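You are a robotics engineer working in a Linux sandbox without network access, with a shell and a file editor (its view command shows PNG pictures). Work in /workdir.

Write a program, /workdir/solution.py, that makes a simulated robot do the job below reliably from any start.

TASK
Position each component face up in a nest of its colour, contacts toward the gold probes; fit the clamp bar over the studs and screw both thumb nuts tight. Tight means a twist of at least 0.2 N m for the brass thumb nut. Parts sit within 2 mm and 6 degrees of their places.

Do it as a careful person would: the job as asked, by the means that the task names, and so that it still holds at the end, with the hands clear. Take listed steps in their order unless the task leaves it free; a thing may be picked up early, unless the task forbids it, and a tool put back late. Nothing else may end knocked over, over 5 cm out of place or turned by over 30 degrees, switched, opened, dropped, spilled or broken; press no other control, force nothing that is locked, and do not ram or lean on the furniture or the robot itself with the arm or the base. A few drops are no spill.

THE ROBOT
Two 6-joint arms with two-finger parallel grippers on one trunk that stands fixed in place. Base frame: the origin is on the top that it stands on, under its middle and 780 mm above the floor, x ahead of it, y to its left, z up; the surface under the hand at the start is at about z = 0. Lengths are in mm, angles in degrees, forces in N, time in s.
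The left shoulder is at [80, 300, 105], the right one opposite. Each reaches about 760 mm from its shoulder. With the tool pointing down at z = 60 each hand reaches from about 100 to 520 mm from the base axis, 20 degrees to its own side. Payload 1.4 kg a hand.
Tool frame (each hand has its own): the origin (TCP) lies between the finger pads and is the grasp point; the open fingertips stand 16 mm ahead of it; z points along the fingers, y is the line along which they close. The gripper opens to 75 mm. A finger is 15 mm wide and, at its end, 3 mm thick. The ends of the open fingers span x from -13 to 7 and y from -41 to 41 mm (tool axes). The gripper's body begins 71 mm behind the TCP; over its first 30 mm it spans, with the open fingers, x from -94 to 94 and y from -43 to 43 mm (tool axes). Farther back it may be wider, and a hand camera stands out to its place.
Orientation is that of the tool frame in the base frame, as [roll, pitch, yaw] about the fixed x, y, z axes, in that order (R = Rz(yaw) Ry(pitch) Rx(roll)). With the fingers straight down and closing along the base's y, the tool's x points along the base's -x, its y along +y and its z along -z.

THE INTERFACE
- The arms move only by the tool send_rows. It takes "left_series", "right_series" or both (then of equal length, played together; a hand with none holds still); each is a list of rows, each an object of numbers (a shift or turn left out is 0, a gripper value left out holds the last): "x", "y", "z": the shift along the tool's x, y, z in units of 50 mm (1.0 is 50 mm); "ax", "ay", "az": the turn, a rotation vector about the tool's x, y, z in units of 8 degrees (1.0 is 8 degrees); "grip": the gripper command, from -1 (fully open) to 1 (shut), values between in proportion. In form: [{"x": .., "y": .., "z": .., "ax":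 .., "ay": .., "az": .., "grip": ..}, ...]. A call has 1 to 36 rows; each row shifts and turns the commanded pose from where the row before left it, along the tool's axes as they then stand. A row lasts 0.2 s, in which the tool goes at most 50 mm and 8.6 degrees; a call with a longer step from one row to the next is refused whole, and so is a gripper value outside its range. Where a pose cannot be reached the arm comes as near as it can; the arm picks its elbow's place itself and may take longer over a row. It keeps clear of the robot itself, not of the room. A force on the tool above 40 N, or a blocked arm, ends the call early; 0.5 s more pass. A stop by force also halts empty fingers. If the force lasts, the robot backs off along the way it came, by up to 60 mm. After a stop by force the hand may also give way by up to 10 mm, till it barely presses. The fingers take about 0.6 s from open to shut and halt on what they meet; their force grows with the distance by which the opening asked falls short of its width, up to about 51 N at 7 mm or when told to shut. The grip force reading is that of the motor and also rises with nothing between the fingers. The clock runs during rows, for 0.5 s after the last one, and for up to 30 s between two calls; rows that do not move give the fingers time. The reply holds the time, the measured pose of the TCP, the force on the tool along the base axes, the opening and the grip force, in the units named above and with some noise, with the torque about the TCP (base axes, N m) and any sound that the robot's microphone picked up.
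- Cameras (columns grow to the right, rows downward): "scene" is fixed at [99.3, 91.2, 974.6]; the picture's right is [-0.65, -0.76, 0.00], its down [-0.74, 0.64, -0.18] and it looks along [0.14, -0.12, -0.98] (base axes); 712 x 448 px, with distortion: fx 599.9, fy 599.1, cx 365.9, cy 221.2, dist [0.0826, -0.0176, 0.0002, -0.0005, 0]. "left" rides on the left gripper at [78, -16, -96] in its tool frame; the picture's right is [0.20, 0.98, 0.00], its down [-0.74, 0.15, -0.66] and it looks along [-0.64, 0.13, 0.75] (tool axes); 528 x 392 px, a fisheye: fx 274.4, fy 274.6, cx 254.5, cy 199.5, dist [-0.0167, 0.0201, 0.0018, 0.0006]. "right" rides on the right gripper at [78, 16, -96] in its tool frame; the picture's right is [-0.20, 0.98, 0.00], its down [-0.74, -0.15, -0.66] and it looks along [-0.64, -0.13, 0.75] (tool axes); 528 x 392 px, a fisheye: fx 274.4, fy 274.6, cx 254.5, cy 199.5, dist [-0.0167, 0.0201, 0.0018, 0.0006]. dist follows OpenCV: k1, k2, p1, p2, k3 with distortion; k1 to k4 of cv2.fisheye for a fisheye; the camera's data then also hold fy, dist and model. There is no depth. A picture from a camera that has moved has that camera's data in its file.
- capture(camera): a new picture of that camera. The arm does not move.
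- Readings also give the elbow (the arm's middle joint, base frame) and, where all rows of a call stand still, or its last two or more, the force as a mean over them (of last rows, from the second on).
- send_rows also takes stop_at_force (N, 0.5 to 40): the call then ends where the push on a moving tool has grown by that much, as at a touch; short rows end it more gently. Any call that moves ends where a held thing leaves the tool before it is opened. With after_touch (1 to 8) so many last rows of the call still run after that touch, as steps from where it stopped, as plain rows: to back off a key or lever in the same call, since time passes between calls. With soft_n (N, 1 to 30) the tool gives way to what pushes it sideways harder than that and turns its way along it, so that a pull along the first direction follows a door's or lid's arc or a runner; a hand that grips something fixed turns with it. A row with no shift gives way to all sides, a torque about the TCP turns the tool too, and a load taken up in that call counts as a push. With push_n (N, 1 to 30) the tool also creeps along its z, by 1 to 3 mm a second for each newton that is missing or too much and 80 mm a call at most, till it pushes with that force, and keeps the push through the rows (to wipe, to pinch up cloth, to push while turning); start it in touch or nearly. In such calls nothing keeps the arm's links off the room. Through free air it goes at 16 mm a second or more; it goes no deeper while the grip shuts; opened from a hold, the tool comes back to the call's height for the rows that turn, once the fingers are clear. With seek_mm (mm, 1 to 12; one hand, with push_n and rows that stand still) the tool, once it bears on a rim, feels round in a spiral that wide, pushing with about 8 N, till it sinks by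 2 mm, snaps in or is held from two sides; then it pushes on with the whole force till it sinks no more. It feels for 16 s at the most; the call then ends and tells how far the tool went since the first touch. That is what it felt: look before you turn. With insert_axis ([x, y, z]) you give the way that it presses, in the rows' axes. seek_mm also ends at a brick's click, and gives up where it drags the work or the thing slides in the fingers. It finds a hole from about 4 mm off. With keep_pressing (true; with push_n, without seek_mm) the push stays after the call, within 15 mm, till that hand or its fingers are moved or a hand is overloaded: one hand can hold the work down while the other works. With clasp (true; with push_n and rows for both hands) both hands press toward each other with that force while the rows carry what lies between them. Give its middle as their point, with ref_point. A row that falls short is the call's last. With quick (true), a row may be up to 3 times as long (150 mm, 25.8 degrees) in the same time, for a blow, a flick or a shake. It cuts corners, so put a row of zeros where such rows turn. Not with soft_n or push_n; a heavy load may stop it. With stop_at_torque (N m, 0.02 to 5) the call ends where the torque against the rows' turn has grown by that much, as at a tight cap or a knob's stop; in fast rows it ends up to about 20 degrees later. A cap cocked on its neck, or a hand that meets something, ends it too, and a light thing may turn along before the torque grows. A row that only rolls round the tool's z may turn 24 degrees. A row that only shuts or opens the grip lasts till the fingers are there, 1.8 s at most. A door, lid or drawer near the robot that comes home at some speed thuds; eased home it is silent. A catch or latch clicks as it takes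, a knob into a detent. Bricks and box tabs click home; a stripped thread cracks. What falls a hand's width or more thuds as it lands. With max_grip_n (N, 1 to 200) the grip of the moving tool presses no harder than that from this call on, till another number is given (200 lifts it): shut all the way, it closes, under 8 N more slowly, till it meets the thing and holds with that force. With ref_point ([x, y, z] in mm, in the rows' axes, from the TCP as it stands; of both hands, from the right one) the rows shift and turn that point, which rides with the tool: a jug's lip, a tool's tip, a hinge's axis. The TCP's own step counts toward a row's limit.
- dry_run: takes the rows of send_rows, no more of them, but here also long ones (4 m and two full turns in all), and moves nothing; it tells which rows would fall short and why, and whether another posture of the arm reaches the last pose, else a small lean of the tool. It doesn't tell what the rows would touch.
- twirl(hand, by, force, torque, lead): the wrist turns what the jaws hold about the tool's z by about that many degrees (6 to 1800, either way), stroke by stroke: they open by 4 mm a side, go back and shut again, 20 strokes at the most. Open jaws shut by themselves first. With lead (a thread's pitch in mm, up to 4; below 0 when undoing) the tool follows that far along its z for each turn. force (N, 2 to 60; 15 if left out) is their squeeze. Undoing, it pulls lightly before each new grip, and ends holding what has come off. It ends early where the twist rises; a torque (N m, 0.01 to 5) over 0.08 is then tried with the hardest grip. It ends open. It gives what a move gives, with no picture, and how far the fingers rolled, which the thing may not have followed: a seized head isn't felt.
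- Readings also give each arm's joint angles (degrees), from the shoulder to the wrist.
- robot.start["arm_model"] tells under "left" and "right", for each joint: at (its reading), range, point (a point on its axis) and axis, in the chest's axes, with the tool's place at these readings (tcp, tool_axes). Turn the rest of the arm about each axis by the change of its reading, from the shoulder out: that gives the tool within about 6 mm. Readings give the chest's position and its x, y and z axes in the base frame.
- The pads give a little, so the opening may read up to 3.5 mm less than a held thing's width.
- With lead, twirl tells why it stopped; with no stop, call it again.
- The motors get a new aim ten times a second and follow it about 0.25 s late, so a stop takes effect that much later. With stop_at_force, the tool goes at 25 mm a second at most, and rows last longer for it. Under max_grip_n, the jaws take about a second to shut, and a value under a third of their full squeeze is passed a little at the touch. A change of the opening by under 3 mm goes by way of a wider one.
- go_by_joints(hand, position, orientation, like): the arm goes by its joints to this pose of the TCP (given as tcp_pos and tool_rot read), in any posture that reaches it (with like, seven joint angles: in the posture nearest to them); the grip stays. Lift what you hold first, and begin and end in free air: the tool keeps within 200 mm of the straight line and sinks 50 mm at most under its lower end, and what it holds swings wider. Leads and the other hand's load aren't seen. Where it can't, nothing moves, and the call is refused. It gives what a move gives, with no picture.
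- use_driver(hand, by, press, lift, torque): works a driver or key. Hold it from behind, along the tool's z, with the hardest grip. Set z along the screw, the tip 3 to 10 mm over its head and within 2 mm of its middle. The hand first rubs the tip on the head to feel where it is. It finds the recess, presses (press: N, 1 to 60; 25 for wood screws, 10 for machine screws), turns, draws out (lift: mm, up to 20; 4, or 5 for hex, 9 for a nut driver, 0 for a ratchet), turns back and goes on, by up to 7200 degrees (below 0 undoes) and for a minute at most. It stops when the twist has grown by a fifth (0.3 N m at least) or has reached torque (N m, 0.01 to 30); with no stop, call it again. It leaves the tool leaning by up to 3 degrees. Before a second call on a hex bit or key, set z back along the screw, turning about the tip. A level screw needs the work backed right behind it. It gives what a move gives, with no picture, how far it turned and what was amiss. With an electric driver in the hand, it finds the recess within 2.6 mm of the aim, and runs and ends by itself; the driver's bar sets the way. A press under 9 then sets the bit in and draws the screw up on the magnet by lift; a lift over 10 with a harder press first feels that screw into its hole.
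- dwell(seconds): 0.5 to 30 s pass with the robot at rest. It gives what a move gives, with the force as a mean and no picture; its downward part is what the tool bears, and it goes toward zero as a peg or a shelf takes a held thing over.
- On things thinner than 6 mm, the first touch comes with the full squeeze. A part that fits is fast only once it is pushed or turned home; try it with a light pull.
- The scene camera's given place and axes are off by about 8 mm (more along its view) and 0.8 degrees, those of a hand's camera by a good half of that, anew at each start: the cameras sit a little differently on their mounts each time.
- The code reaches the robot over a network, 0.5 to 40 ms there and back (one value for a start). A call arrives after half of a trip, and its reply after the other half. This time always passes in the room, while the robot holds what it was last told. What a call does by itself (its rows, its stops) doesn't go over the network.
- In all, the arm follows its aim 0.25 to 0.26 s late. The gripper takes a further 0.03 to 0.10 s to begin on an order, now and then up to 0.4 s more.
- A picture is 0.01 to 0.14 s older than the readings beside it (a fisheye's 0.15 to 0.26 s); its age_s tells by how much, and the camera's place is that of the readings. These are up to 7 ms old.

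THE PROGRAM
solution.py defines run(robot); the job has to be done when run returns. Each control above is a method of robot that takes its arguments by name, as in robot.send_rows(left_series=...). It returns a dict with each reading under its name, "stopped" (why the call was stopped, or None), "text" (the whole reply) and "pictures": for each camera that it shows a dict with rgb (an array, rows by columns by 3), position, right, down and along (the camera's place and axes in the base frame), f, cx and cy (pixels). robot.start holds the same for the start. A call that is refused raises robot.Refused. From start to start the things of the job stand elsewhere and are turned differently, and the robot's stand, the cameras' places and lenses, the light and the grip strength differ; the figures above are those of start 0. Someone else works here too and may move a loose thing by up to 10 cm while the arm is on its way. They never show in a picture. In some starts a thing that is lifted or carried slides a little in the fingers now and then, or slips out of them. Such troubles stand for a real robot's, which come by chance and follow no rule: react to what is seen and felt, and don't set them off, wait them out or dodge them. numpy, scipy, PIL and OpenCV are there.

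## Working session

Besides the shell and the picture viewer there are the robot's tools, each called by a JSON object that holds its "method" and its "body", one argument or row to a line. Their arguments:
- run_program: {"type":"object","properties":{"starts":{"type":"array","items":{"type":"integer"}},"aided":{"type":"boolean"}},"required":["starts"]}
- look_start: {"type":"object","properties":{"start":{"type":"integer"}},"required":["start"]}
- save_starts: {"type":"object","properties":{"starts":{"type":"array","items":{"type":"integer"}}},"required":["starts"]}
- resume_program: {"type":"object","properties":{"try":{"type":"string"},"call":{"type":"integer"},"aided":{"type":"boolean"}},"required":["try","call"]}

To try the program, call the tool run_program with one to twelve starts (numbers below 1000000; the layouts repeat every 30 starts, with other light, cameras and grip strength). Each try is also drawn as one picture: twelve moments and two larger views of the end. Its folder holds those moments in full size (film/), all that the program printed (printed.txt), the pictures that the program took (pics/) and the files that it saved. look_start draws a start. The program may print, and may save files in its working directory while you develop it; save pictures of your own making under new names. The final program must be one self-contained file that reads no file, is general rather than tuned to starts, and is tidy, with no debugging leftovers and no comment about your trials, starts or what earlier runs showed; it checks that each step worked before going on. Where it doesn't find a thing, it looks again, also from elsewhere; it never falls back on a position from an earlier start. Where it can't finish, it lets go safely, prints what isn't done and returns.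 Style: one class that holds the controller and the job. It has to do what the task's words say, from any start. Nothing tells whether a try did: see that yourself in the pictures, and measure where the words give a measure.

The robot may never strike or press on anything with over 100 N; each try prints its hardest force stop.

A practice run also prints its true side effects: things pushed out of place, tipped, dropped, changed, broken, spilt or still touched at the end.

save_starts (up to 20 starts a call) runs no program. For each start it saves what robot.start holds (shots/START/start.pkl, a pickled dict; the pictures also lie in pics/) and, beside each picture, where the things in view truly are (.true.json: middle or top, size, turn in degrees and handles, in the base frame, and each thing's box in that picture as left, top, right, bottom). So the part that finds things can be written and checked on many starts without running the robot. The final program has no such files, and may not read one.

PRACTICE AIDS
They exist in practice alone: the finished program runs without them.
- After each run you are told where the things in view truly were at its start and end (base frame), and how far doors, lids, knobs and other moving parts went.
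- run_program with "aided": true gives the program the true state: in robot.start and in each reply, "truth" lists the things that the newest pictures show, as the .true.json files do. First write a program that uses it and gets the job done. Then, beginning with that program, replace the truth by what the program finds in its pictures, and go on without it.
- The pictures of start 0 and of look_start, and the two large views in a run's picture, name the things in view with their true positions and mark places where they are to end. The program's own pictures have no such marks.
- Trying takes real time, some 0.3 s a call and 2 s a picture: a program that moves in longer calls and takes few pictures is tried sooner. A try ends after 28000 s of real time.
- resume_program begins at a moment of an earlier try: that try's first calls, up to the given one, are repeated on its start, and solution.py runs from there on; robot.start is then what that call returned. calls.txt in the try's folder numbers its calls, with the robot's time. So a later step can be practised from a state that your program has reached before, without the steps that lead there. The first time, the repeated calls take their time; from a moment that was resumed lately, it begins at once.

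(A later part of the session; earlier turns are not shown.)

```bash
cd /workdir; cat src/d_job.py | sed -n 420,920p
```

```text
        def in_doubt(points):
            hidden = np.all([sample(bare, pixels(view, points)) == 0 for view, bare in sights], 0)
            return np.mean(hidden & (points[:, 2] < CLEAR - 6))

        def risk(tool, opening, wary=0.15):
            fingers, rest = (apply(tool, points) for points in hand_points(opening + 5))
            blind = clearance(apply(tool, np.linspace(TIP * UP, UNDERSIDES[-1][0], 12)), bins) < 10
            room = min(clearance(np.r_[fingers, rest], fixture), clearance(np.r_[fingers, rest], bins) - 10)
            overhang = np.mean(sample(low, pixels(self.scene, rest)) == 0)
            self.dbg = round(room), round(float(overhang), 2); self.low = low  # dev
            return in_doubt(fingers) + 2 * in_doubt(rest) + max(0, 6 - room) / 25 + blind / 4 + wary * overhang

        return risk

    def plan(self, part, view):
        """The best pick: an arm, a grasp, and the finish that suits them if there is one."""
        finishes, risk, picks = self.finishes(part), self.risk_from([view, self.scene]), []
        leans = [side * lean for lean in (15, 23, 30, 46, 57, 70, 145, 165) for side in (-1, 1)]
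        plain = self.grasps(part.kind, [0, *leans, 180])
        awkward = self.grasps(part.kind, (0, -12, 12, -23, 23), (0, -9, 9, -18, 18, -33, 33),
                              ((0, 0), (0, -13), (0, 13), (-7, 0), (7, 0)))
        for grasps, least_merit in ((plain, -40), (awkward, -np.inf)):
            for arm, grasp in itertools.product(self.arms, grasps):
                tool = part.pose @ grasp.tool
                if 180 - tilt_of(tool) > lean_limit(tilt_of(part.pose)) or grasp.opening > FULL_OPENING + 5:
                    continue
                margin = min(reach_margin(arm, tool @ pose(z=-height)) for height in (0, 20))
                if margin < 2.5:
                    continue
                finish = max((each for each in finishes
                              if each.arm is arm and each.grasp.lean == grasp.lean and not grasp.awkward
                              and (part.kind != "component" or each.grasp.yaw == grasp.yaw)),
                             key=lambda each: each.margin, default=None)
                merit = (min(margin, 12) + (20 + finish.margin / 4 if finish else 0) + 8 * (arm is self.arm)
                         - 150 * risk(tool, grasp.opening) - 30 * self.missed(tool)
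                         - abs(grasp.lean) / 3 - grasp.awkward - 60 * abs(tool[2, 1]))
                picks.append(Record(arm=arm, grasp=grasp, finish=finish, finishes=finishes, merit=merit))
                picks[-1].dbg = (arm.hand[0], *grasp.dbg, round(margin), round(float(risk(tool, grasp.opening)), 2), self.dbg, finish and round(finish.margin), round(merit))  # dev
            log("  plan", [p.dbg for p in sorted(picks, key=lambda p: -p.merit)[:4]])  # dev
            for pick in sorted(picks, key=lambda each: -each.merit):
                if pick.merit > least_merit and self.can_go(part.pose @ pick.grasp.tool, pick.arm):
                    log("  chosen", pick.dbg)  # dev
                    return pick
        raise Trouble("it lies where no hand can take it")

    def footprint(self, part, frame, margin=13):
        """Points of the table that a part put down at this pose needs free, with the fingers."""
        return apply(frame, plane_grid(*SIZE[part.kind][:2] + margin, 3))

    def resting_tool(self, part, spot):
        """The tool pose that sets the held part down at a spot, as level as the tool may lean."""
        tool = spot @ inv(part.in_hand)
        lean = np.degrees(np.arctan2(-tool[2, 0], -tool[2, 2]))
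        tool = turn_about(spot[:3, 3], tool[:3, 1], np.sign(lean) * max(0.0, abs(lean) - lean_limit(lean))) @ tool
        return pose(z=-apply(tool @ part.in_hand, hull_points(part.kind))[:, 2].min()) @ tool

    def free_spots(self, part, finishes):
        """Bare places for the held part, well apart, from which it can be taken for one of the finishes."""
        def roomy(tool):
            return risk(tool, 2 * SIZE[part.kind][1] + 13, wary) < 0.12

        bare, risk = bare_mask(self.scene, self.ground), self.risk_from([self.scene])
        middle = (self.tool()[:2, 3] + self.fixture[:2, 3] + [200, 0]) / 3
        grid = sorted((xy for xy in itertools.product(range(130, 400, 15), range(-240, 560, 15))
                       if min(distance(arm, xy) for arm in self.arms) > NEAREST + 15),
                      key=lambda xy: norm(xy - middle))
        given = []
        for (wary, room), (x, y) in itertools.product(((10, 22), (10, 15), (0.8, 15), (0.2, 15)), grid):
            if any(norm(other[:2, 3] - [x, y]) < 40 for other in given):
                continue
            choices = []
            for yaw in range(0, 360, 15 if part.kind == "bar" else 30):
                spot = pose(x, y, rz=yaw)
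                if not sample(bare, pixels(self.scene, self.footprint(part, spot, room))).all():
                    continue
                tool = self.resting_tool(part, spot)
                margin = reach_margin(self.arm, pose(z=20) @ tool)
                if margin > 6 and roomy(tool) and (not finishes or any(
                        reach_margin(each.arm, pose(z=20) @ spot @ each.grasp.tool) > 12
                        and roomy(spot @ each.grasp.tool) for each in finishes)):
                    choices.append((margin, spot))
            for _, spot in sorted(choices, key=lambda pair: -pair[0]):
                if self.can_go(self.resting_tool(part, spot)):
                    given.append(spot)
                    yield spot
                    break

    # ---- handling

    def track(self, part):
        """Update the pose of a loose part from a new view, unless a bin hides it."""
        view, fits = self.without_lookalikes(self.look(), part), []
        for shift in [np.zeros(3), *circle(6) * 6]:
            fits.append(fit_part(view, part.kind, pose(*shift) @ part.pose, [4, 4, 1.5, 1, 1, 3]))
            if fits[-1][1] > SURE[part.kind]:
                break
        found, quality = max(fits, key=lambda pair: pair[1])
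        log("  pick", len(fits), unpose(found), round(quality, 2))  # dev
        sight = np.linspace(part.pose[:3, 3], view.pose[:3, 3], 20)
        if quality < SURE[part.kind] and clearance(sight, bin_solids(self.scene)) < 10:
            return
        if quality < SURE[part.kind] - 0.1:
            raise Trouble("it is no longer where it was seen")
        part.pose = at_rest(view, part.kind, found)

    def pick(self, part, grasp, opening):
        """Close in on a part under the camera's guidance and grip it."""
        self.misses.append(part.pose @ grasp)
        self.travel(part.pose @ grasp, opening=opening)
        above = SIZE[part.kind][2] - GRIP_HEIGHT[part.kind]
        for height in (above + 16, above + 2, 0.0):
            self.track(part)
            goal = part.pose @ grasp @ pose(z=-height)
            if self.at_fixture(goal) and part.pose[2, 3] > NEST_FLOOR - 3:
                goal[2, 3] = max(goal[2, 3], GUIDE_TOP + TIP + 1)
            if not self.nudge(goal, stride=20.0) or (self.tool() - goal)[2, 3] > (9 if height else 5):
                raise Trouble("the hand did not get to it")
        self.settle(goal, [0.8, 2.0, 0.9, 2, 2, 2])
        if norm((goal - self.tool())[:3, 3]) > 4.5:
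            raise Trouble("something is in the way of the hand")
        part.in_hand = inv(grasp)
        part.in_hand[:3, 3] = (inv(self.tool()) @ part.pose)[:3, 3] * [1, 0, 1]
        self.jaws(0.0, max_grip_n=25 if part.kind == "component" else 200)
        log("  width", self.read("gripper_width"), self.read("finger_force"))  # dev
        self.held = part
        self.scene = masked(self.scene, [apply(part.pose, corners(SIZE[part.kind] + [6, 6, 0]))])
        self.check_hold()
        self.misses.pop()

    def check_hold(self):
        if not -4.0 < self.read("gripper_width") - 2 * SIZE[self.held.kind][1] < 8.0:
            self.release(13.0)
            raise Trouble("it is not in the fingers")

    def along_sight(self, in_hand, deeper):
        """A pose in the hand, moved along the camera's line of sight to lie so much deeper."""
        sight = (in_hand - self.arm.mount)[:3, 3]
        return pose(*sight * deeper / sight[2]) @ in_hand

    def watch(self):
        """See in one picture how the part sits in the hand and where the fixture is.

        That tells too little of a small part's depth and tilt in the fingers, so these are kept.
        """
        view = self.look()
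        self.check_hold()
        part, tool, small = self.held, self.tool(), self.held.kind in FACE
        expected, plain, tilt = tool @ part.in_hand, self.without_lookalikes(view, part), 1 if small else 6
        found, quality = fit_part(plain, part.kind, expected, [3, 0.5, 3, 0.5, tilt, 0.5])
        first = quality  # dev
        if quality < SURE[part.kind]:
            starts = [expected @ pose(x, 0, -2, ry=tilt * turn) for x in range(-8, 9, 4) for turn in (-2, 0, 2)]
            found, quality = max((fit_part(plain, part.kind, start, [3, 1, 3, 2, tilt, 2]) for start in starts),
                                 key=lambda pair: pair[1])
        log("   in hand", unpose(inv(expected) @ found), round(first, 3), round(quality, 3), self.read("gripper_width"))  # dev
        if quality < SURE[part.kind] - 0.1:
            raise Trouble("it has shifted in the fingers")
        found = inv(tool) @ found
        if small:
            was, face = (frame @ pose(z=FACE[part.kind]) for frame in (part.in_hand, found))
            face = self.along_sight(face, (was - face)[2, 3])
            found = pose(*(face - was)[:3, 3]) @ part.in_hand
        part.in_hand, self.seen = found, self.seen_fixture(view)

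    def release(self, gap):
        part, self.held = self.held, None
        part.pose = self.tool() @ part.in_hand
        self.jaws(max(2 * SIZE[part.kind][1], self.read("gripper_width")) + gap)

    def lower(self, tool):
        """Ease the held part down to the table. Tells whether it got there."""
        self.move(pose(z=10) @ tool, stride=12.0)
        log("  lower", (self.tool() - tool)[:3, 3], self.read("ft_force"))  # dev
        if (self.tool() - tool)[2, 3] < 18:
            self.nudge(pose(z=-1) @ tool, stride=4.0)
            log("  lower", (self.tool() - tool)[:3, 3], self.read("ft_force"))  # dev
        return (self.tool() - tool)[2, 3] < 7

    def put_down(self, part, finishes=()):
        """Set the part in the hand down on a bare spot of the table."""
        self.rise()
        for spot in self.free_spots(part, finishes):
            log("  spot", unpose(spot))  # dev
            tool = self.resting_tool(part, spot)
            arrived = self.travel(tool)
            self.check_hold()
            view = masked(self.look(), [apply(self.tool() @ part.in_hand, corners(SIZE[part.kind]))], 10)
            spots = pixels(view, self.footprint(part, spot))
            shown = sample(cv2.erode(view.free, np.ones((15, 15))), spots)
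            blocked = np.mean(shown > sample(bare_mask(view, self.ground), spots))
            log("  blocked", blocked)  # dev
            if arrived and blocked < 0.03 and self.lower(tool):
                self.release(13.0)
                self.move(self.tool() @ pose(z=-15))
                return
        raise Trouble("there is no room to put it down")

    def fetch(self, part):
        """Get a part into a hand in a grasp that suits its place, by way of the table if need be."""
        for _ in range(ATTEMPTS):
            view = self.find(part)
            pick = self.plan(part, view)
            for _ in range(ATTEMPTS):
                self.use(pick.arm)
                if self.can_go(part.pose @ pick.grasp.tool):
                    break
                pick = self.plan(part, view)
            else:
                raise Trouble("it lies where no hand can take it")
            symmetric = part.kind != "component"
            spin = pose(rz=pick.grasp.yaw * symmetric)
            part.pose = part.pose @ spin
            self.pick(part, inv(spin) @ pick.grasp.tool, pick.grasp.opening)
            if pick.finish:
                part.place = pick.finish.place @ pose(rz=pick.finish.grasp.yaw * symmetric)
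                return
            self.put_down(part, pick.finishes)
        raise Trouble("no grasp was found that suits its place")

    # ---- fitting

    def over_place(self, height, x=0.0, y=0.0):
        """The tool pose that has the held part at this offset from its place."""
        return self.seen @ self.held.place @ pose(x, y, height) @ inv(self.held.in_hand)

    def offset(self):
        """How far the held part is from its place, along that place's axes."""
        return (inv(self.seen @ self.held.place) @ self.tool() @ self.held.in_hand)[:3, 3]

    def feel_depth(self):
        """Rest the held part off centre on its guides or stud, which tells how deep it sits in the fingers."""
        part, entry, aside = self.held, ENTRY[self.held.kind], (3.5, 3.5)
        for _ in range(3):
            self.move(self.over_place(entry + 6, *aside), stride=20.0)
            self.nudge(self.over_place(entry - 7, *aside), stride=4.0)
            self.watch()
            log("    felt", self.offset(), self.read("ft_force"), truth(self))  # dev
            if norm(self.read("ft_torque")[:2]) > BODY_TOUCH:
                break
            if norm(self.offset()[:2] - aside) < 3:
                part.in_hand = self.along_sight(part.in_hand, np.clip(self.offset()[2] - entry, -5, 7))
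                log("    held", part.in_hand[:3, 3] - TIP * UP)  # dev
                return
        raise Trouble("something is in the way of the hand")

    def jiggle(self, way):
        """Twist and tap the held part where it bears on a rim, while urging it along a way."""
        part = self.held
        start, twist = self.arm.command @ part.in_hand, np.degrees(0.8 / SIZE[part.kind][0])
        steps = [pose(*way * (0.5 + count / 6), 4 * (count % 2 == 0), rz=twist * (-1) ** count) for count in range(6)]
        self.play([start @ step @ inv(part.in_hand) for step in np.repeat([*steps, pose(*way / 2)], 2, 0)])

    def fingers_bear(self):
        """Whether a component hangs right over its nest, and only the fingers stand on the guides."""
        aside = apply(inv(self.seen @ self.held.place) @ self.tool(), TIP * UP)[0]
        return self.held.kind == "component" and abs(aside) > 1.8 and np.all(np.abs(self.offset()) < [0.7, 0.7, 4.5])

    def press_below(self, height, aim, watched):
        """Press the held part toward its place. Tells whether it came below a height over that place."""
        self.nudge(self.over_place(height - 5.5, aim), stride=4.0)
        for count in range(3):
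            if count:
                lack = [aim, 0] - self.offset()[:2]
                log("  JIGGLE")  # dev
                self.jiggle(np.clip(lack, -3, 3) + 1.5 * unit(lack))
            if watched:
                self.watch()
            log("    at", self.offset(), self.read("ft_force"), truth(self))  # dev
            if self.offset()[2] < height or (count and self.fingers_bear()):
                return True
        return False

    def insert(self):
        """Lower the held part into its place, trying again while it catches on the rim."""
        kind, self.seen = self.held.kind, self.fixture
        entry, stages = ENTRY[kind], STAGES[kind]
        self.travel(self.over_place(entry + 10))
        self.watch()
        self.misses.append(self.over_place(0))
        for aim in (0, 0, 0.8, -0.8):
            log("  AIM", aim)  # dev
            if 180 - tilt_of(self.over_place(0)) > MOST_LEAN:
                raise Trouble("it sits too far askew in the fingers")
            if kind in FACE:
                self.feel_depth()
            if not self.move(self.over_place(entry + 9), stride=20.0):
                raise Trouble("the hand did not get to its place")
            for above in (6.0, 3.5, 1.5):
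                if above > 3:
                    self.watch()
                self.nudge(self.over_place(entry + above, aim))
            if all(self.press_below(stage, aim, stage == stages[0]) for stage in stages):
                return
        raise Trouble("it does not go into its place")

    def gap_under(self, view, nut, seat):
        """How far above the bar a view shows a nut on its stud; None if it does not show it there."""
        view = self.without_lookalikes(view, nut)
        found, quality = max((fit_part(view, "nut", seat @ pose(z=gap), [0.03, 0.03, 3, 0.02, 0.02, 0.02])
                              for gap in (2, 9)), key=lambda pair: pair[1])
        gap = (inv(seat) @ found)[2, 3]
        log("  gap", round(gap, 2), round(quality, 2), unpose(inv(self.tool()) @ found)[:3])  # dev
        return max(gap, 0.0) if quality > SURE["nut"] - 0.3 and -3 < gap < ENTRY["nut"] + 2 else None

    def shows_in_place(self, view, part):
        place = self.seen_fixture(view) @ part.place
        if part.kind == "nut":
            return self.gap_under(view, part, place) is not None
        found, quality = fit_part(view, part.kind, place, [1, 1, 1, 3, 3, 3])
        miss = unpose(inv(place) @ found)
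        log("  check", part.name, miss, round(quality, 2), truth(self, part))  # dev
        return quality > SURE[part.kind] - 0.05 and np.all(np.abs(miss) < [2.2, 2.2, 2.5, 5, 5, 5.5])

    def lies_flat(self, part):
        """Whether the fingertips, pressed on a component, find it down in its nest and not on the guides."""
        if part.kind != "component":
            return True
        top = apply(self.fixture @ part.place, LABEL_TOP * UP)
        tool = with_tips_at(self.hover(with_tips_at(self.tool(), top), 0.0), top)
        self.travel(tool, GUIDE_TOP + 18, 10.0)
        self.nudge(pose(z=-6) @ tool, stride=5.0)
        tips = apply(inv(self.seen_fixture(self.look()) @ part.place) @ self.tool(), FINGER)
        log("  touch", tips[:4].mean(0)[:2], tips[:, 2].min().round(2), round(180 - tilt_of(tool)), self.read("ft_force"), truth(self, part))  # dev
        self.move(pose(z=15) @ tool, stride=10.0)
        self.jaws(45.0)
        return abs(tips[:, 2].min() - LABEL_TOP) < 1.5

    def confirm(self, part, view):
        """Check a fitted part, from elsewhere too if this view leaves a doubt; else count it as loose."""
        spot = (self.fixture @ part.place)[:3, 3]
        views = itertools.chain([view], (self.look_down_on(spot, turn) for turn in (-40, 40)))
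        if not any(self.shows_in_place(each, part) for each in views):
            self.fitted = [other for other in self.fitted if other is not part]
            raise Trouble(f"the {part.name} does not sit in its place")

    def fell_into_place(self, part):
        """Whether a part that left the fingers over the fixture sits in one of its free places."""
        if part.pose is None or not self.at_fixture(part.pose):
            return False
        view = self.look_down_on(self.fixture[:3, 3])
        for place in self.free_places(part):
            part.place = place
            if self.shows_in_place(view, part):
                return True
        return False

    def fit(self, part):
        """Bring a part to its place and let go of it."""
        if any(other is part for other in self.fitted):
            return
        log("FIT", part.name)  # dev
        if not (self.fell_into_place(part) and self.lies_flat(part)):
            self.fetch(part)
            self.insert()
            self.release(9.0)
            self.move(pose(z=20) @ self.tool(), stride=10.0)
            if not self.lies_flat(part):
                raise Trouble("it does not lie flat")
            self.misses.pop()
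        self.fitted.append(part)
        self.confirm(part, self.look())

    def check_all(self, parts):
        """See that these parts are all still in their places, and put back what is not."""
        for part in parts:
            self.fit(part)
        view = self.look_down_on(self.fixture[:3, 3])
        for part in parts:
            self.confirm(part, view)

    # ---- screwing

    def stroke_yaws(self, nut):
        """Put the better arm to work on a nut, and give the tool's yaws along one stroke of it."""
        stud = (self.fixture @ nut.place)[:3, 3]

        def tool(yaw, above=0.0):
            return pointing_down(*stud + (GRIP_HEIGHT["nut"] + TIP + above) * UP, yaw)

        def in_reach(arm):
            return longest_run(bearing(arm, stud) + np.arange(96, -97, -8), lambda yaw: min(
                reach_margin(arm, tool(yaw, above)) for above in (0, 25)) > 2)

        for arm in sorted(self.arms, key=lambda arm: -len(in_reach(arm)) * (2 if arm is self.arm else 1)):
            self.use(arm)
            self.rise()
            yaws = longest_run(in_reach(arm), lambda yaw: self.can_go(tool(yaw, -3)))
            if len(yaws) > 4:
                log("  yaws", self.arm.hand, np.array(yaws)[[0, -1]] - bearing(self.arm, stud))  # dev
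                return yaws
        raise Trouble("no hand has room to turn it")

    def twist(self, last_yaw):
        """Turn the gripped nut on in small steps while it resists. Gives the greatest twist it held."""
        start, twists = self.tool(), [0.0]
        room = (self.yaw() - last_yaw + 20) % 360 - 20
        for angle in np.arange(3, min(room, 75), 3):
            self.move(start @ pose(rz=angle))
            twists.append(self.read("ft_torque")[2])
            if min(twists[-2:]) > FIRM or (len(twists) > 4 and max(twists[-4:]) < SNUG / 2):
                break
        log("  twist", twists)  # dev
        return np.minimum(twists, np.roll(twists, 1)).max()

    def tighten(self, nut):
        """Run a nut down its stud, stroke by stroke, and twist it tight on the bar."""
        self.fit(nut)
        yaws, opening = self.stroke_yaws(nut), 2 * SIZE["nut"][1] + 16
        seat, gap, holds = self.fixture @ nut.place, ENTRY["nut"] / 2, []

        def tool(yaw, above):
            return pointing_down(*seat[:3, 3] + (gap + GRIP_HEIGHT["nut"] + TIP + above) * UP, yaw)

        def sweep(way, above, **options):
            return self.play([nominal_pose(self.arm, tool(yaw, above)) for yaw in way], **options)

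        self.travel(tool(yaws[0], 14), opening=opening)
        self.nudge(tool(yaws[0], 14))
        for _ in range(int(12 * 360 / (yaws[0] - yaws[-1]))):
            self.keep_step()
            view = self.look()
            seat = self.seen_fixture(view) @ nut.place
            gap = self.gap_under(view, nut, seat)
            if gap is None:
                self.confirm(nut, view)
                raise Trouble("it was lost from view")
            if holds and (holds[-1] > FIRM or len(holds) > 1):
                if gap > 2.5:
                    raise Trouble("it is stiff before it meets the bar")
                return
            if not sweep(yaws[np.argmin(np.abs(wrap(yaws - self.yaw())))::-1], 0.5):
                yaws = yaws[2:] if len(yaws) > 5 else yaws
                continue
            self.jaws(0.0, max_grip_n=200)
            if not sweep(yaws, -3.0, stop_at_torque=SNUG) or self.read("ft_torque")[2] > SNUG:
                held = self.twist(yaws[-1])
                holds += [held] * int(held > TIGHT)
            log("   turned", self.read("ft_force"), self.read("ft_torque"), self.read("gripper_width"))  # dev
            self.play([read_pose(self.reading, self.arm.hand)], opening=opening)
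        raise Trouble("it does not come tight")

    # ---- the whole job

    def recover(self):
        """After trouble: see how things stand now, with nothing left in the hand."""
        if not self.held and self.read("gripper_width") < 30:
            self.jaws(36.0)
        self.look_at_scene()
        if self.held:
            self.put_down(self.held)

    def attempt(self, title, step, *arguments):
        """Do a step, and again after any trouble. Tells whether it worked."""
        for count in range(ATTEMPTS):
            self.slack = SLACKS[count % len(SLACKS)]
            try:
                if count:
                    self.recover()
                step(*arguments)
                mark(self, "s%d" % self.robot.n)  # dev
                return True
            except (Trouble, self.robot.Refused, ValueError, cv2.error) as trouble:
                print(f"{title}: {trouble}")
                log("TROUBLE", title, trouble)  # dev
        return False

    def steps(self):
        """The steps of the job in their order: a title, a method and its arguments."""
        def part(kind, name, places, colour=None):
            return Record(kind=kind, name=name, colour=colour, places=places, pose=None)

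        nests = [pose(x, y, NEST_FLOOR, rz=90 * np.sign(y)) for x, y in NESTS]
        components = [part("component", f"{colour} component",
                           [nest for nest, own in zip(nests, self.colours) if own == colour], colour)
                      for colour in self.colours]
        steps = [(f"seating a {each.name}", self.fit, each) for each in components]
        steps.append(("checking the components", self.check_all, components))
        steps.append(("fitting the clamp bar", self.fit, part("bar", "clamp bar", [pose(z=COLLAR_TOP)])))
        studs = [pose(x, 0, COLLAR_TOP + SIZE["bar"][2]) for x in (-STUD_X, STUD_X)]
        return steps + [("tightening a thumb nut", self.tighten, part("nut", "thumb nut", studs)) for _ in studs]

    def run(self):
        if not self.attempt("finding the fixture", self.look_at_scene):
            print("Not done: the whole job.")
            return
        steps = self.steps()
        while steps and self.attempt(*steps[0]):
            steps.pop(0)
        self.attempt("clearing the hands", self.recover)
        print("Not done: " + ", ".join(step[0] for step in steps) + "." if steps else "Done.")


def run(robot):
    Job(robot).run()
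```

```bash
cd /workdir; cat src/a_base.py
```

```text
"""Seat six components in the test fixture, fit the clamp bar and tighten both thumb nuts.

Lengths are in mm and angles in degrees. A pose is a 4 x 4 matrix in the world frame: the base
frame, tied to where the scene camera shows the fixture. Each hand is calibrated against the
fixture and its own fingers, and every grasp and fit is then guided by that hand's camera.
A thing's own frame has its origin in the middle of its underside.
"""
import contextlib
import itertools
from types import SimpleNamespace as Record

import cv2
import numpy as np
from numpy.linalg import inv, norm
from scipy.optimize import least_squares
from scipy.spatial.transform import Rotation
from scipy.special import erf

# The fixture: x runs through the studs, the probes stand along y = 0.
PLATE = np.array([91.7, 51.8, 17.5])        # half length, half width, top
NEST = np.array([15.3, 16.3])               # half sizes of a nest block
NEST_FLOOR, GUIDE_TOP = 26.0, 29.2
NESTS = [(x, y) for x in (-42.0, 0.0, 42.0) for y in (-22.6, 22.6)]
STUD_X, COLLAR_TOP, STUD_TOP = 76.0, 32.6, 57.0

# The loose parts: half length, half width, top. The fingers close along a part's y.
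SIZE = {"component": np.array([13.0, 12.0, 6.0]),
        "bar": np.array([88.0, 20.0, 10.0]),
        "nut": np.array([13.0, 13.0, 17.0])}
# On a component, whose contacts lie toward its -x: from x, to x, half width.
LABEL, CONTACT = (-7.1, 12.1, 11.12), (-13.0, -8.55, 1.85)
LABEL_TOP, CONTACT_PITCH = 6.6, 7.0
# The rims of a thumb nut: radius and height.
HUB, HEAD = [(7.0, 0.0), (7.0, 6.0)], [(12.1, 6.0), (12.5, 6.5), (12.5, 16.5), (12.1, 17.0)]
HOLE_RADIUS, BAR_HOLE = 3.1, 3.3

# Colours: range of hue, least saturation, and a typical RGB value.
COLOURS = {"red": (-20, 15, 0.45, (170, 48, 42)),
           "yellow": (40, 62, 0.6, (200, 162, 40)),
           "blue": (205, 240, 0.4, (45, 80, 155)),
           "green": (100, 143, 0.34, (45, 110, 58))}
NEST_COLOURS, BIN_COLOURS = ("red", "yellow", "blue"), ("green", "red")
BIN = np.array([75.0, 50.0, 60.0])          # the bins beside the parts: half length, half width, top

# The +y finger of a shut gripper, in tool axes: three cross-sections from the tip upward.
FINGER = np.array([[5.9, 0, 13.9], [6.4, 2.7, 14.5], [-4.0, 2.2, 13.0], [-4.6, 0, 13.8],
                   [4.7, 0, -12.1], [6.5, 7.6, -13.3], [-19.0, 7.0, -10.0], [-18.9, 0.3, -1.4],
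                   [9.7, 0, -58.0], [6.6, 25.4, -56.0], [-38.0, 18.0, -42.0], [-45.9, 0.3, -42.0]])
# The undersides of the gripper's body and of its camera: middle and half sizes.
UNDERSIDES = [((-44, 0, -62), (50, 45)), ((78, 0, -80), (16, 32))]
TIP = 14.5                                  # fingertips ahead of the TCP
FULL_OPENING = 75.0
STRAIGHT_ELBOW = 20.0                       # the elbow is kept bent beyond this reading
LENS_BLUR = 1.2                             # pixels
UP = np.array([0.0, 0.0, 1.0])


class Trouble(Exception):
    """A step did not work out."""


# ------------------------------------------------------------------------------- geometry

def pose(x=0.0, y=0.0, z=0.0, rx=0.0, ry=0.0, rz=0.0):
    """The pose with this shift and rotation vector."""
    result = np.eye(4)
    result[:3, :3] = cv2.Rodrigues(np.radians([rx, ry, rz]))[0]
    result[:3, 3] = x, y, z
    return result


def unpose(frame):
    """Shift and rotation vector of a pose."""
    return np.r_[frame[:3, 3], Rotation.from_matrix(frame[:3, :3]).as_rotvec(degrees=True)]


def apply(frame, points):
    return np.asarray(points, float) @ frame[:3, :3].T + frame[:3, 3]


def unit(vectors):
    return vectors / (norm(vectors, axis=-1, keepdims=True) + 1e-12)


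def wrap(angle):
    return (angle + 180) % 360 - 180


def yaw_of(frame):
    return np.degrees(np.arctan2(frame[1, 0], frame[0, 0]))


def tilt_of(frame):
    return np.degrees(np.arccos(np.clip(frame[2, 2], -1, 1)))


def between(start, end, share):
    return start @ pose(*unpose(inv(start) @ end) * share)


def corners(size):
    return np.array(list(itertools.product((-size[0], size[0]), (-size[1], size[1]), (0, size[2]))))


def circle(count):
    angles = np.arange(count) * 2 * np.pi / count
    return np.c_[np.cos(angles), np.sin(angles), np.zeros(count)]


def clearance(points, solids):
    """How far points stay from upright convex solids (below 0: how deep they are in one)."""
    ways = np.r_[circle(120), [UP]].T
    reaches = points @ ways
    return min(((reaches - (solid @ ways).max(0)).max(1).min() for solid in solids), default=np.inf)


def longest_run(values, test):
    """The longest stretch of consecutive values that pass a test."""
    return max((list(run) for passed, run in itertools.groupby(values, test) if passed), key=len, default=[])


def refine(residuals, found, prior, spread, noise, rounds=3, worth=50):
    """Robust Gauss-Newton steps on a pose that is expected within spread of prior.

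    All residuals together count as no more than worth independent ones.
    """
    spread = np.asarray(spread, float)
    for _ in range(rounds):
        now = residuals(found)
        slope = np.array([residuals(found @ pose(*step)) - now for step in np.eye(6) * 0.02]) / 0.02
        weighted = slope / (noise ** 2 + now ** 2) * min(1.0, worth / max(len(now), 1))
        pull = weighted @ now + unpose(inv(prior) @ found) / spread ** 2
        found = found @ pose(*-np.linalg.solve(weighted @ slope.T + np.diag(spread ** -2), pull))
    return found


# -------------------------------------------------------------------------------- cameras

def given_pose(picture):
    """The camera's pose as the robot reports it."""
    frame = pose(*picture["position"])
    axes = np.c_[picture["right"], picture["down"], picture["along"]]
    frame[:3, :3] = Rotation.from_matrix(axes).as_matrix()
    return frame


def make_view(picture, frame, balance=1.0):
    """A picture with its pose, its linear light and a mask of the pixels that show the room."""
    rgb = (np.asarray(picture["rgb"]) / 255 * balance).astype(np.float32)
    free = np.zeros(rgb.shape[:2], np.uint8)
    free[4:-4, 4:-4] = 1
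    return Record(lens=picture, pose=frame, rgb=rgb, light=rgb ** 2.2, free=free,
                  on_hand=picture["model"] == "fisheye")


def pixels(view, points):
    """Where world points appear in the picture."""
    lens, k = view.lens, view.lens["dist"]
    x, y, z = np.moveaxis(apply(inv(view.pose), points), -1, 0)
    if view.on_hand:
        radius = np.hypot(x, y) + 1e-9
        angle = np.arctan2(radius, z)
        scale = angle * np.polyval([k[3], k[2], k[1], k[0], 1], angle ** 2) / radius
        u, v = x * scale, y * scale
    else:
        x, y = x / z, y / z
        square = x * x + y * y
        scale = np.polyval([k[4], k[1], k[0], 1], square)
        u = x * scale + 2 * k[2] * x * y + k[3] * (square + 2 * x * x)
        v = y * scale + 2 * k[3] * x * y + k[2] * (square + 2 * y * y)
    return np.stack([lens["f"] * u + lens["cx"], lens["fy"] * v + lens["cy"]], -1)


def rays(view, spots):
    """World directions of the lines of sight through pixels."""
    lens = view.lens
    matrix = np.array([[lens["f"], 0, lens["cx"]], [0, lens["fy"], lens["cy"]], [0, 0, 1]])
    model = cv2.fisheye if view.on_hand else cv2
    flat = model.undistortPoints(np.array(spots, float).reshape(-1, 1, 2), matrix,
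                                 np.array(lens["dist"], float)).reshape(-1, 2)
    return np.c_[flat, np.ones(len(flat))] @ view.pose[:3, :3].T


def on_plane(view, directions, plane):
    """Where lines of sight meet the z = 0 plane of a pose, in that pose's x and y."""
    eye = apply(inv(plane), view.pose[:3, 3])
    directions = directions @ plane[:3, :3]
    return eye[:2] - directions[:, :2] * (abs(eye[2]) / np.minimum(directions[:, 2:] * np.sign(eye[2]), -1e-3))


def sample(image, spots):
    """Interpolated values of an image at pixels."""
    spots = np.asarray(spots, np.float32)
    grid = spots.reshape(len(spots), -1, 2)
    values = cv2.remap(image, grid[..., 0], grid[..., 1], cv2.INTER_LINEAR)
    return values.reshape(spots.shape[:-1] + image.shape[2:])


def plane_grid(half_x, half_y, step):
    x, y = np.meshgrid(np.arange(-half_x, half_x + step / 2, step),
                       np.arange(-half_y, half_y + step / 2, step))
    return np.stack([x, y, np.zeros_like(x)], -1)


def masked(view, solids, margin=3):
    """The view without the pixels that these convex solids cover."""
    free = view.free.copy()
    for points in solids:
        points = (points[:, None] + points[None]).reshape(-1, 3) / 2
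        hull = cv2.convexHull(np.round(pixels(view, points)).astype(np.int32))
        cv2.fillConvexPoly(free, hull, 0)
        cv2.polylines(free, [hull], True, 0, max(2 * margin, 1))
    return Record(**{**vars(view), "free": free})


def brass_mask(rgb):
    """The pixels that show brass, in light or shade, with its glints."""
    warm, blue = np.minimum(rgb[..., 0], rgb[..., 1]), rgb[..., 2]
    brass = ((warm - blue) / np.clip(warm + blue, 0.15, 0.8) > 0.26).astype(np.uint8)
    glints = (warm > 0.75) & (cv2.morphologyEx(blue, cv2.MORPH_TOPHAT, np.ones((15, 15))) > 0.15)
    return cv2.morphologyEx(brass | glints & cv2.dilate(brass, np.ones((9, 9))), cv2.MORPH_CLOSE, np.ones((5, 5)))


def colour_mask(rgb, colour):
    smooth = cv2.GaussianBlur(rgb, (0, 0), 0.7)
    if colour == "brass":
        return brass_mask(smooth)
    low, high, least, _ = COLOURS[colour]
    hue, saturation, value = cv2.split(cv2.cvtColor(smooth, cv2.COLOR_RGB2HSV))
    return (((hue - low) % 360 < high - low) & (saturation > least) & (value > 0.12)).astype(np.uint8)


# ------------------------------------------------------------------------------- outlines
# An outline is a set of edge points in a thing's frame, each with the edge's direction, the
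# direction out of the thing, and the colour weights that fall across it (zeros: any change).

def outline(points, along, outward, weights=(0, 0, 0)):
    return np.stack(np.broadcast_arrays(points, along, outward, weights), 1).astype(float)


def flat_outline(points, outward, weights=(0, 0, 0)):
    return outline(points, np.cross(outward, UP), outward, weights)


def rectangle(centre, half, shares, weights=(0, 0, 0)):
    """Outline of a level rectangle, with points at these shares of each half side."""
    sides = [(np.array(out), np.cross(out, UP)) for out in ((1, 0, 0), (-1, 0, 0), (0, 1, 0), (0, -1, 0))]
    return np.concatenate([
        flat_outline(centre + (out + np.outer(shares, along)) * [half[0], half[1], 0], out, weights)
        for out, along in sides])


def chroma(colour):
    """Colour weights that give this colour a high value and any grey none."""
    typical = (np.array(COLOURS[colour][3]) / 255) ** 2.2
    return unit(typical - typical.mean())


def edge_pixels(view, frame, edges):
    """Pixels of an outline, and its outward normals in the picture."""
    points, along, outward, _ = np.moveaxis(edges, 1, 0)
    spots = pixels(view, apply(frame, points))
    normals = unit(pixels(view, apply(frame, points + 0.1 * along)) - spots)[:, ::-1] * [1, -1]
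    side = ((pixels(view, apply(frame, points + 0.1 * outward)) - spots) * normals).sum(1)
    return spots, normals * np.sign(side)[:, None]


def find_edges(view, spots, normals, weights, reach):
    """Offsets along the normals to the strongest edge within reach, and which are real edges."""
    steps = np.arange(-reach - 1.5, reach + 1.6, 0.5)
    lines = spots[:, None] + steps[:, None] * normals[:, None]
    across = (normals[:, ::-1] * [1, -1])[:, None]
    smooth = cv2.GaussianBlur(view.light, (0, 0), 0.7)
    profile = sum(sample(smooth, lines + shift * across) for shift in (-1, 0, 1)) / 3
    fall, steps = profile[:, :-4] - profile[:, 4:], steps[3:-3]
    score = np.where(weights.any(1)[:, None], (fall * weights[:, None]).sum(-1), norm(fall, axis=-1))
    before, here, after = score[:, :-2], score[:, 1:-1], score[:, 2:]
    strength = here / np.sqrt(profile[:, 3:-3].mean(-1) + 0.005) * ((here >= before) & (here >= after))
    best = np.arange(len(spots)), np.argmax(strength * np.exp(-0.5 * (steps / reach) ** 2), 1)
    bend = np.minimum((before - 2 * here + after)[best], -1e-9)
    return steps[best[1]] + np.clip(0.25 * (before - after)[best] / bend, -1, 1), strength[best] > 0.035


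def fit_outline(view, edges_at, prior, spread, reaches=(8, 4, 2)):
    """Fit a pose to the picture's edges. Gives it with the share and number of points that agree."""
    found = prior
    for reach in reaches:
        edges = edges_at(found)
        spots, normals = edge_pixels(view, found, edges)
        shown = sample(view.free, spots) > 0 if len(edges) else np.zeros(0, bool)
        if shown.sum() < 12:
            return prior, 0.0, 0
        edges, spots, normals = edges[shown], spots[shown], normals[shown]
        offsets, real = find_edges(view, spots, normals, edges[:, 3], reach)
        points, seen, normals = edges[real, 0], (spots + offsets[:, None] * normals)[real], normals[real]

        def residuals(frame):
            return ((pixels(view, apply(frame, points)) - seen) * normals).sum(1)

        found = refine(residuals, found, prior, spread, reach / 5)
    agree = int((np.abs(residuals(found)) < 0.9).sum())
    return found, agree / shown.sum(), agree


# -------------------------------------------------------------------------------- fingers

def finger_solids(opening):
    """The fingers as four convex pieces, in tool axes."""
    return [(FINGER[first:first + 8] + [0, opening / 2, 0]) * [1, side, 1]
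            for side in (-1, 1) for first in (0, 4)]


def with_tips_at(tool, point):
    """A tool pose, shifted to have its fingertips at a point."""
    return pose(*point - apply(tool, TIP * UP)) @ tool


def hand_points(opening):
    """Points all over the fingers, and points all over the rest of the hand's underside."""
    fingers = [solid[:, None] * share + solid * (1 - share)
               for solid in finger_solids(opening) for share in (0.25, 0.5)]
    rest = [(plane_grid(*half, 10) + middle).reshape(-1, 3) for middle, half in UNDERSIDES]
    return np.reshape(fingers, (-1, 3)), np.concatenate(rest)


def finger_outline(view, tool, opening):
    pieces = []
    for solid in finger_solids(opening):
        seen = apply(inv(view.pose) @ tool, solid)
        hull = cv2.convexHull((seen[:, :2] / seen[:, 2:]).astype(np.float32), returnPoints=False).ravel()
        for a, b in zip(hull, np.roll(hull, -1)):
            if a // 4 != b // 4 or solid[[a, b], 2].min() > 0:
                count = int(norm(solid[b] - solid[a]) / 2.5) + 2
                points = solid[a] + np.outer((np.arange(count) + 0.5) / count, solid[b] - solid[a])
                points = points[points[:, 2] > -40]
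                pieces.append(outline(points, unit(solid[b] - solid[a]), unit(points - solid.mean(0)),
                                      -unit(np.ones(3))))
    return np.concatenate(pieces)


def fit_mount(view, opening):
    """The camera's true pose in the tool frame, from a view posed at its nominal place there."""
    edges = finger_outline(view, np.eye(4), opening)
    normals = edge_pixels(view, np.eye(4), edges)[1]
    shifts = np.array(list(itertools.product(np.arange(-15, 15.1, 1.5), repeat=3)))
    spots = pixels(view, edges[:, 0] + shifts[:, None])
    smooth = cv2.GaussianBlur(view.rgb, (0, 0), 1.0)
    rise = sample(smooth, spots + 2.5 * normals) - sample(smooth, spots - 2.5 * normals)
    start = pose(*shifts[np.clip(rise, -0.03, 0.08).sum((1, 2)).argmax()])
    tool, share, _ = fit_outline(view, lambda frame: finger_outline(view, frame, opening), start,
                                 [5, 5, 5, 0.3, 0.3, 0.3], (6, 3, 2))
    return inv(tool) @ view.pose, share


# -------------------------------------------------------------------------------- fixture

def blobs(view, colour, height):
    """Patches of a colour as they would lie at this height: centre, short and long side, fill."""
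    mask = colour_mask(view.rgb, colour) & view.free
    width = 5 if view.on_hand else 3
    mask = cv2.morphologyEx(mask, cv2.MORPH_OPEN, np.ones((width, width), np.uint8))
    found = []
    for contour in cv2.findContours(mask, cv2.RETR_EXTERNAL, cv2.CHAIN_APPROX_NONE)[0]:
        rim = contour[:, 0] + 0.5 * unit(contour[:, 0] - contour[:, 0].mean(0))
        rim = on_plane(view, rays(view, rim), pose(z=height)).astype(np.float32)
        centre, sides, _ = cv2.minAreaRect(rim)
        found.append(Record(colour=colour, centre=np.array(centre), short=min(sides), long=max(sides),
                            fill=cv2.contourArea(rim) / max(sides[0] * sides[1], 1), contour=contour[:, 0]))
    return found


def spot_fixture(view, near=None, covered=False):
    """The fixture's rough pose from the pattern of its nests, or None.

    Of the two poses that fit, it is the one turned more like near. Covered means that the bar is on.
    """
    centres = np.array([blob.centre for colour in NEST_COLOURS for blob in blobs(view, colour, NEST_FLOOR)
                        if blob.short > (12 if covered else 22) and 25 < blob.long < 52])
    nests, best, least = np.array(NESTS) @ [1, 1.28j if covered else 1j], None, 30.0
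    centres = centres.reshape(-1, 2) @ [1, 1j]
    for a, b in itertools.permutations(centres, 2):
        for first, second in itertools.combinations(nests, 2):
            turn = (b - a) / (second - first)
            if abs(abs(turn) - 1) < 0.15:
                middle = a - turn * first
                miss = np.abs((middle + turn * nests)[:, None] - centres).min(1).clip(max=10).sum()
                if miss < least:
                    best, least = pose(middle.real, middle.imag, rz=np.angle(turn, deg=True)), miss
    if best is not None and near is not None and abs(yaw_of(inv(near) @ best)) > 90:
        return best @ pose(rz=180)
    return best


def align_nests(view, fixture, colours):
    """The fixture's pose, shifted to where the view shows the outer ends of its nests."""
    shifts, patch, score = plane_grid(46, 46, 2).reshape(-1, 1, 3), plane_grid(14, 7, 3.5).reshape(-1, 3), 0
    for (x, y), colour in zip(NESTS, colours):
        points = shifts + apply(fixture, patch + [x, 1.35 * y, GUIDE_TOP])
        score = score + sample(colour_mask(view.rgb, colour), pixels(view, points)).mean(1)
    return pose(*shifts[score >= 0.95 * score.max()].mean((0, 1))) @ fixture


def nest_colours(view, fixture):
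    floors = [pixels(view, apply(fixture @ pose(x, y, NEST_FLOOR), plane_grid(9, 9, 3))) for x, y in NESTS]
    masks = {colour: colour_mask(view.rgb, colour) for colour in NEST_COLOURS}
    return [max(masks, key=lambda colour: sample(masks[colour], floor).sum()) for floor in floors]


def white_balance(view, fixture):
    """Channel gains that make the fixture's plate grey."""
    points = rectangle(PLATE[2] * UP, (78, 46), np.linspace(-1, 1, 15))[:, 0]
    colours = sample(cv2.blur(view.rgb, (3, 3)), pixels(view, apply(fixture, points))) + 1e-3
    return np.clip(np.median(colours.mean(1, keepdims=True) / colours, 0), 0.8, 1.25)


def behind_boxes(points, eye, boxes):
    """Which points are hidden from the eye by boxes, each a lowest and a highest corner."""
    crossings = (np.asarray(boxes, float)[None] - points[:, None, None]) / (eye - points + 1e-9)[:, None, None]
    enter, leave = crossings.min(2).max(-1), crossings.max(2).min(-1)
    return ((leave > enter) & (leave > 0.004)).any(1)


def box(x, y, bottom, size):
    return [[x - size[0], y - size[1], bottom], [x + size[0], y + size[1], bottom + size[2]]]


def fixture_outline(view, frame, colours, loaded):
    """The edges of the plate and the nests that show; loaded lists the boxes of what is on them.

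    The top of a wall that faces the camera is easily taken for its foot, so it counts less or not at all.
    """
    def facing(edges):
        return ((eye - edges[:, 0]) * edges[:, 2]).sum(1) > 2.5

    eye = apply(inv(frame), view.pose[:3, 3])
    plate = rectangle(PLATE[2] * UP, PLATE, np.linspace(-0.95, 0.95, 26))
    pieces = [plate[~facing(plate)], plate[facing(plate)][::3]]
    boxes = [box(0, 0, 0, (60, 4, 29))] + list(loaded)
    for side in (-1, 1):
        boxes += [box(side * STUD_X, 0, 0, (9, 9, COLLAR_TOP + 1)), box(side * STUD_X, 0, 0, (5, 5, STUD_TOP))]
    for (x, y), colour in zip(NESTS, colours):
        boxes += [box(x, y, 0, (*NEST, NEST_FLOOR)), box(x, 0, 27, (9, 10, 4))]
        tops = [rectangle((x, y, GUIDE_TOP), NEST + 0.2, (-0.85, -0.75, 0.75, 0.85), chroma(colour))]
        if all(norm(np.mean(each, 0)[:2] - (x, y)) > 1 for each in loaded):
            tops.append(rectangle((x, y, NEST_FLOOR), NEST, np.linspace(-0.36, 0.36, 7), chroma(colour)))
        lacking = np.eye(3)[np.argmin(COLOURS[colour][3])]
        foot = rectangle((x, y, PLATE[2]), NEST, np.linspace(-0.8, 0.8, 7), -lacking)
        pieces += [top[~facing(top)] for top in tops] + [foot[facing(foot)]]
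    edges = np.concatenate(pieces)
    return edges[~behind_boxes(edges[:, 0] + 0.05 * edges[:, 2], eye, boxes)]
```

```bash
cd /workdir; cat src/c_arm.py; cat dev/harness.py dev/res.py dev/full.py dev/ed.py; ls runs | tail -20
```

```text
# ----------------------------------------------------------------------------------- arms
# The robot's readings and commands follow its nominal model. An arm's errors (24 numbers: base
# pose, joint offsets, joint give per N m, tool pose) lead from those to the true pose.

def make_arm(start, hand):
    model, chest = start["arm_model"][hand], np.array(start["chest position"])
    moving = np.any(model["axis"], axis=1)
    home = pose(*chest + model["tcp"])
    home[:3, :3] = Rotation.from_matrix(np.transpose(model["tool_axes"])).as_matrix()
    command = read_pose(start, hand)
    return Record(hand=hand, moving=moving, home=home, command=command, parked=False,
                  at=np.array(model["at"])[moving], limits=np.array(model["range"])[moving],
                  points=np.array(model["point"])[moving] + chest, axes=unit(np.array(model["axis"])[moving]),
                  mount=inv(command) @ given_pose(start["pictures"][hand]), balance=1.0,
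                  errors=np.zeros(24), calibrated=False)


def read_pose(reading, hand):
    frame = pose(*reading[hand + "_tcp_pos"])
    frame[:3, :3] = Rotation.from_euler("xyz", reading[hand + "_tool_rot"], degrees=True).as_matrix()
    return frame


def turn_about(point, axis, angle):
    result = pose(0, 0, 0, *np.multiply(axis, angle))
    result[:3, 3] = point - result[:3, :3] @ point
    return result


def pointing_down(x=0.0, y=0.0, z=0.0, yaw=0.0):
    """A tool pose with the fingers straight down and the camera looking along yaw."""
    return pose(x, y, z, rz=yaw) @ pose(ry=180)


def bearing(arm, point):
    x, y = point[:2] - arm.points[0, :2]
    return np.degrees(np.arctan2(y, x))


def distance(arm, point):
    return norm(point[:2] - arm.points[0, :2])


def forward(arm, joints):
    """The nominal tool pose, with a point and the direction of each joint's axis."""
    moved, points, axes = np.eye(4), [], []
    for point, axis, angle in zip(arm.points, arm.axes, joints - arm.at):
        points.append(apply(moved, point))
        axes.append(moved[:3, :3] @ axis)
        moved = moved @ turn_about(point, axis, angle)
    return moved @ arm.home, np.array(points), np.array(axes)


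def inverse(arm, tool):
    """Joint angles for a nominal tool pose, and how far they are from a limit (below 0: no reach)."""
    wrist = apply(tool @ inv(arm.home), arm.points[-1])
    joints = np.array([bearing(arm, wrist) * arm.axes[0, 2], 10, 95, 70, 90, 0])
    joints[-1] = unpose(inv(forward(arm, joints)[0]) @ tool)[5] * (arm.axes[-1] @ arm.home[:3, 2])
    for _ in range(12):
        now, points, axes = forward(arm, joints)
        miss = np.r_[wrist - points[-1], unpose(tool @ inv(now))[3:]]
        if norm(miss) < 0.01:
            joints = wrap(joints)
            spare = np.r_[joints - arm.limits[:, 0], arm.limits[:, 1] - joints, joints[2] - STRAIGHT_ELBOW]
            return joints, spare.min()
        slopes = np.c_[np.radians(np.cross(axes, points[-1] - points)), axes]
        step = np.linalg.solve(slopes @ slopes.T + 1e-4 * np.eye(6), slopes @ miss)
        joints = joints + step * min(1.0, 30 / np.abs(step).max())
    return joints, -90.0


def posture(arm, tool):
    """A nominal tool pose with the joints' axes and the torque that gravity puts on them."""
    _, points, axes = forward(arm, inverse(arm, tool)[0])
    centres = np.array([points[1:3].mean(0), points[2:4].mean(0), points[4], apply(tool, [10, 0, -100])])
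    weights = np.outer([13, 10, 8, 8], -UP) / 1000
    torques = [np.cross(centres - point, weights)[first:].sum(0) @ axis
               for point, axis, first in zip(points, axes, (0, 0, 1, 2, 3, 3))]
    return Record(tool=tool, points=points, axes=axes, torques=np.array(torques))


def true_pose(stance, errors):
    base, offsets, give, tool = errors.reshape(4, 6)
    moved = pose(*base)
    for point, axis, angle in zip(stance.points, stance.axes, offsets + give * stance.torques):
        moved = moved @ turn_about(point, axis, angle)
    return moved @ stance.tool @ pose(*tool)


def nominal_pose(arm, goal):
    """The nominal tool pose at which the tool truly stands at goal."""
    tool = goal
    for _ in range(3):
        tool = tool @ inv(true_pose(posture(arm, tool), arm.errors)) @ goal
    return tool


def reach_margin(arm, goal):
    """How many degrees the joints have to spare with the tool at a true pose."""
    return inverse(arm, nominal_pose(arm, goal))[1] if distance(arm, goal[:3, 3]) < 620 else -90.0


def fit_errors(sightings):
    """An arm's errors from pairs of a posture and the true tool pose that was seen in it."""
    spread = np.r_[[25, 25, 2, 0.15, 0.15, 1], [3] * 6, [0.4] * 6, [1, 1, 1, 0.3, 0.3, 0.3]]

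    def residuals(scaled):
        misses = [unpose(inv(seen) @ true_pose(stance, scaled * spread)) for stance, seen in sightings]
        return np.r_[np.ravel(np.divide(misses, [0.5, 0.5, 0.5, 0.2, 0.2, 0.15])), scaled]

    return least_squares(residuals, np.zeros(24), loss="soft_l1", max_nfev=40).x * spread
import lib, pickle, traceback, time, copy
from lib import *
class Recorder:
    def __init__(s,robot):
        s.robot=robot;s.start=robot.start;s.Refused=robot.Refused;s.calls=[];s.truth={};s.npic=0;s.n=0
    def __getattr__(s,name):
        def f(**kw):
            try: r=getattr(s.robot,name)(**kw)
            except s.robot.Refused as e:
                s.n+=1;s.calls.append((name,kw,('refused',str(e))));lib.log('REFUSED',name,e);raise
            s.n+=1
            q=dict(r);q['pictures']={k:{a:b for a,b in p.items() if a!='rgb'} for k,p in r.get('pictures',{}).items()}
            s.calls.append((name,kw,q))
            if 'time' in r: s.time=r['time']
            if r.get('truth'): s.truth=r['truth']
            return r
        return f
def harness(robot,main):
    out=open('out.txt','w');rec=Recorder(robot);rec.time=0;t0=time.time()
    def log(*a,**k): print('[%d %.0f]'%(rec.n,rec.time),*a,file=out,flush=True,**k)
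    lib.log=log;lib.mark=checkpoint
    try: main(rec)
    except Exception: traceback.print_exc(file=out);traceback.print_exc()
    log('real',round(time.time()-t0),'cpu',round(time.process_time()))
    pickle.dump(dict(start=robot.start,calls=rec.calls),open('log.pkl','wb'))
def checkpoint(job,name):
    d={k:v for k,v in vars(job).items() if k!='robot' and (k!='scene' or name=='cal')};pickle.dump(d,open(f'cp_{name}.pkl','wb'));lib.log('CHECKPOINT',name)
def restore(robot,path):
    job=Job.__new__(Job);vars(job).update(pickle.load(open(path,'rb')));job.robot=robot;return job
import sys
sys.path.insert(0,'/workdir/dev')
from harness import *
def resumed(cp,first,last=None,base=None):
    def main(robot):
        class J(base or lib.Job):
            def steps(s):
                S=super().steps()
                # parts already fitted stand in for their like
                done=list(s.fitted)
                for st in S[:6]:
                    m=[p for p in done if p.name==st[2].name]
                    if m: vars(st[2]).update(vars(m[0]));s.fitted=[st[2] if p is m[0] else p for p in s.fitted];done=[p for p in done if p is not m[0]]
                return S[first:last]
        j=J.__new__(J);vars(j).update(pickle.load(open(cp,'rb')));j.robot=robot;j.reading=robot.start;j.scene=None
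        for a in j.arms:
            j.reading=robot.go_by_joints(hand=a.hand,position=list(j.reading[a.hand+'_tcp_pos']),orientation=list(j.reading[a.hand+'_tool_rot']))
            a.command=lib.read_pose(robot.start,a.hand);a.parked=False
        j.run()
    return main
import sys
sys.path.insert(0,'/workdir/dev')
from harness import *
def run(robot): harness(robot,lib.run)
def sub(path,old,new):
    s=open('/workdir/src/'+path).read();assert s.count(old)==1,(s.count(old),old[:80]);open('/workdir/src/'+path,'w').write(s.replace(old,new))
def swap(path,start,end,new):
    "replace from the text start up to (not including) the text end"
    s=open('/workdir/src/'+path).read();assert s.count(start)==1,(s.count(start),start)
    a=s.index(start);b=s.index(end,a) if end else len(s);open('/workdir/src/'+path,'w').write(s[:a]+new+s[b:])
A,B,C,D='a_base.py','b_parts.py','c_arm.py','d_job.py'
040_start23
040_start24
041_start20
041_start21
041_start23
041_start24
042_start21
043_start21
044_start40
045_start24
046_start41
046_start43
046_start44
046_start46
046_start47
046_start49
046_start51
046_start53
046_start54
046_start62
```

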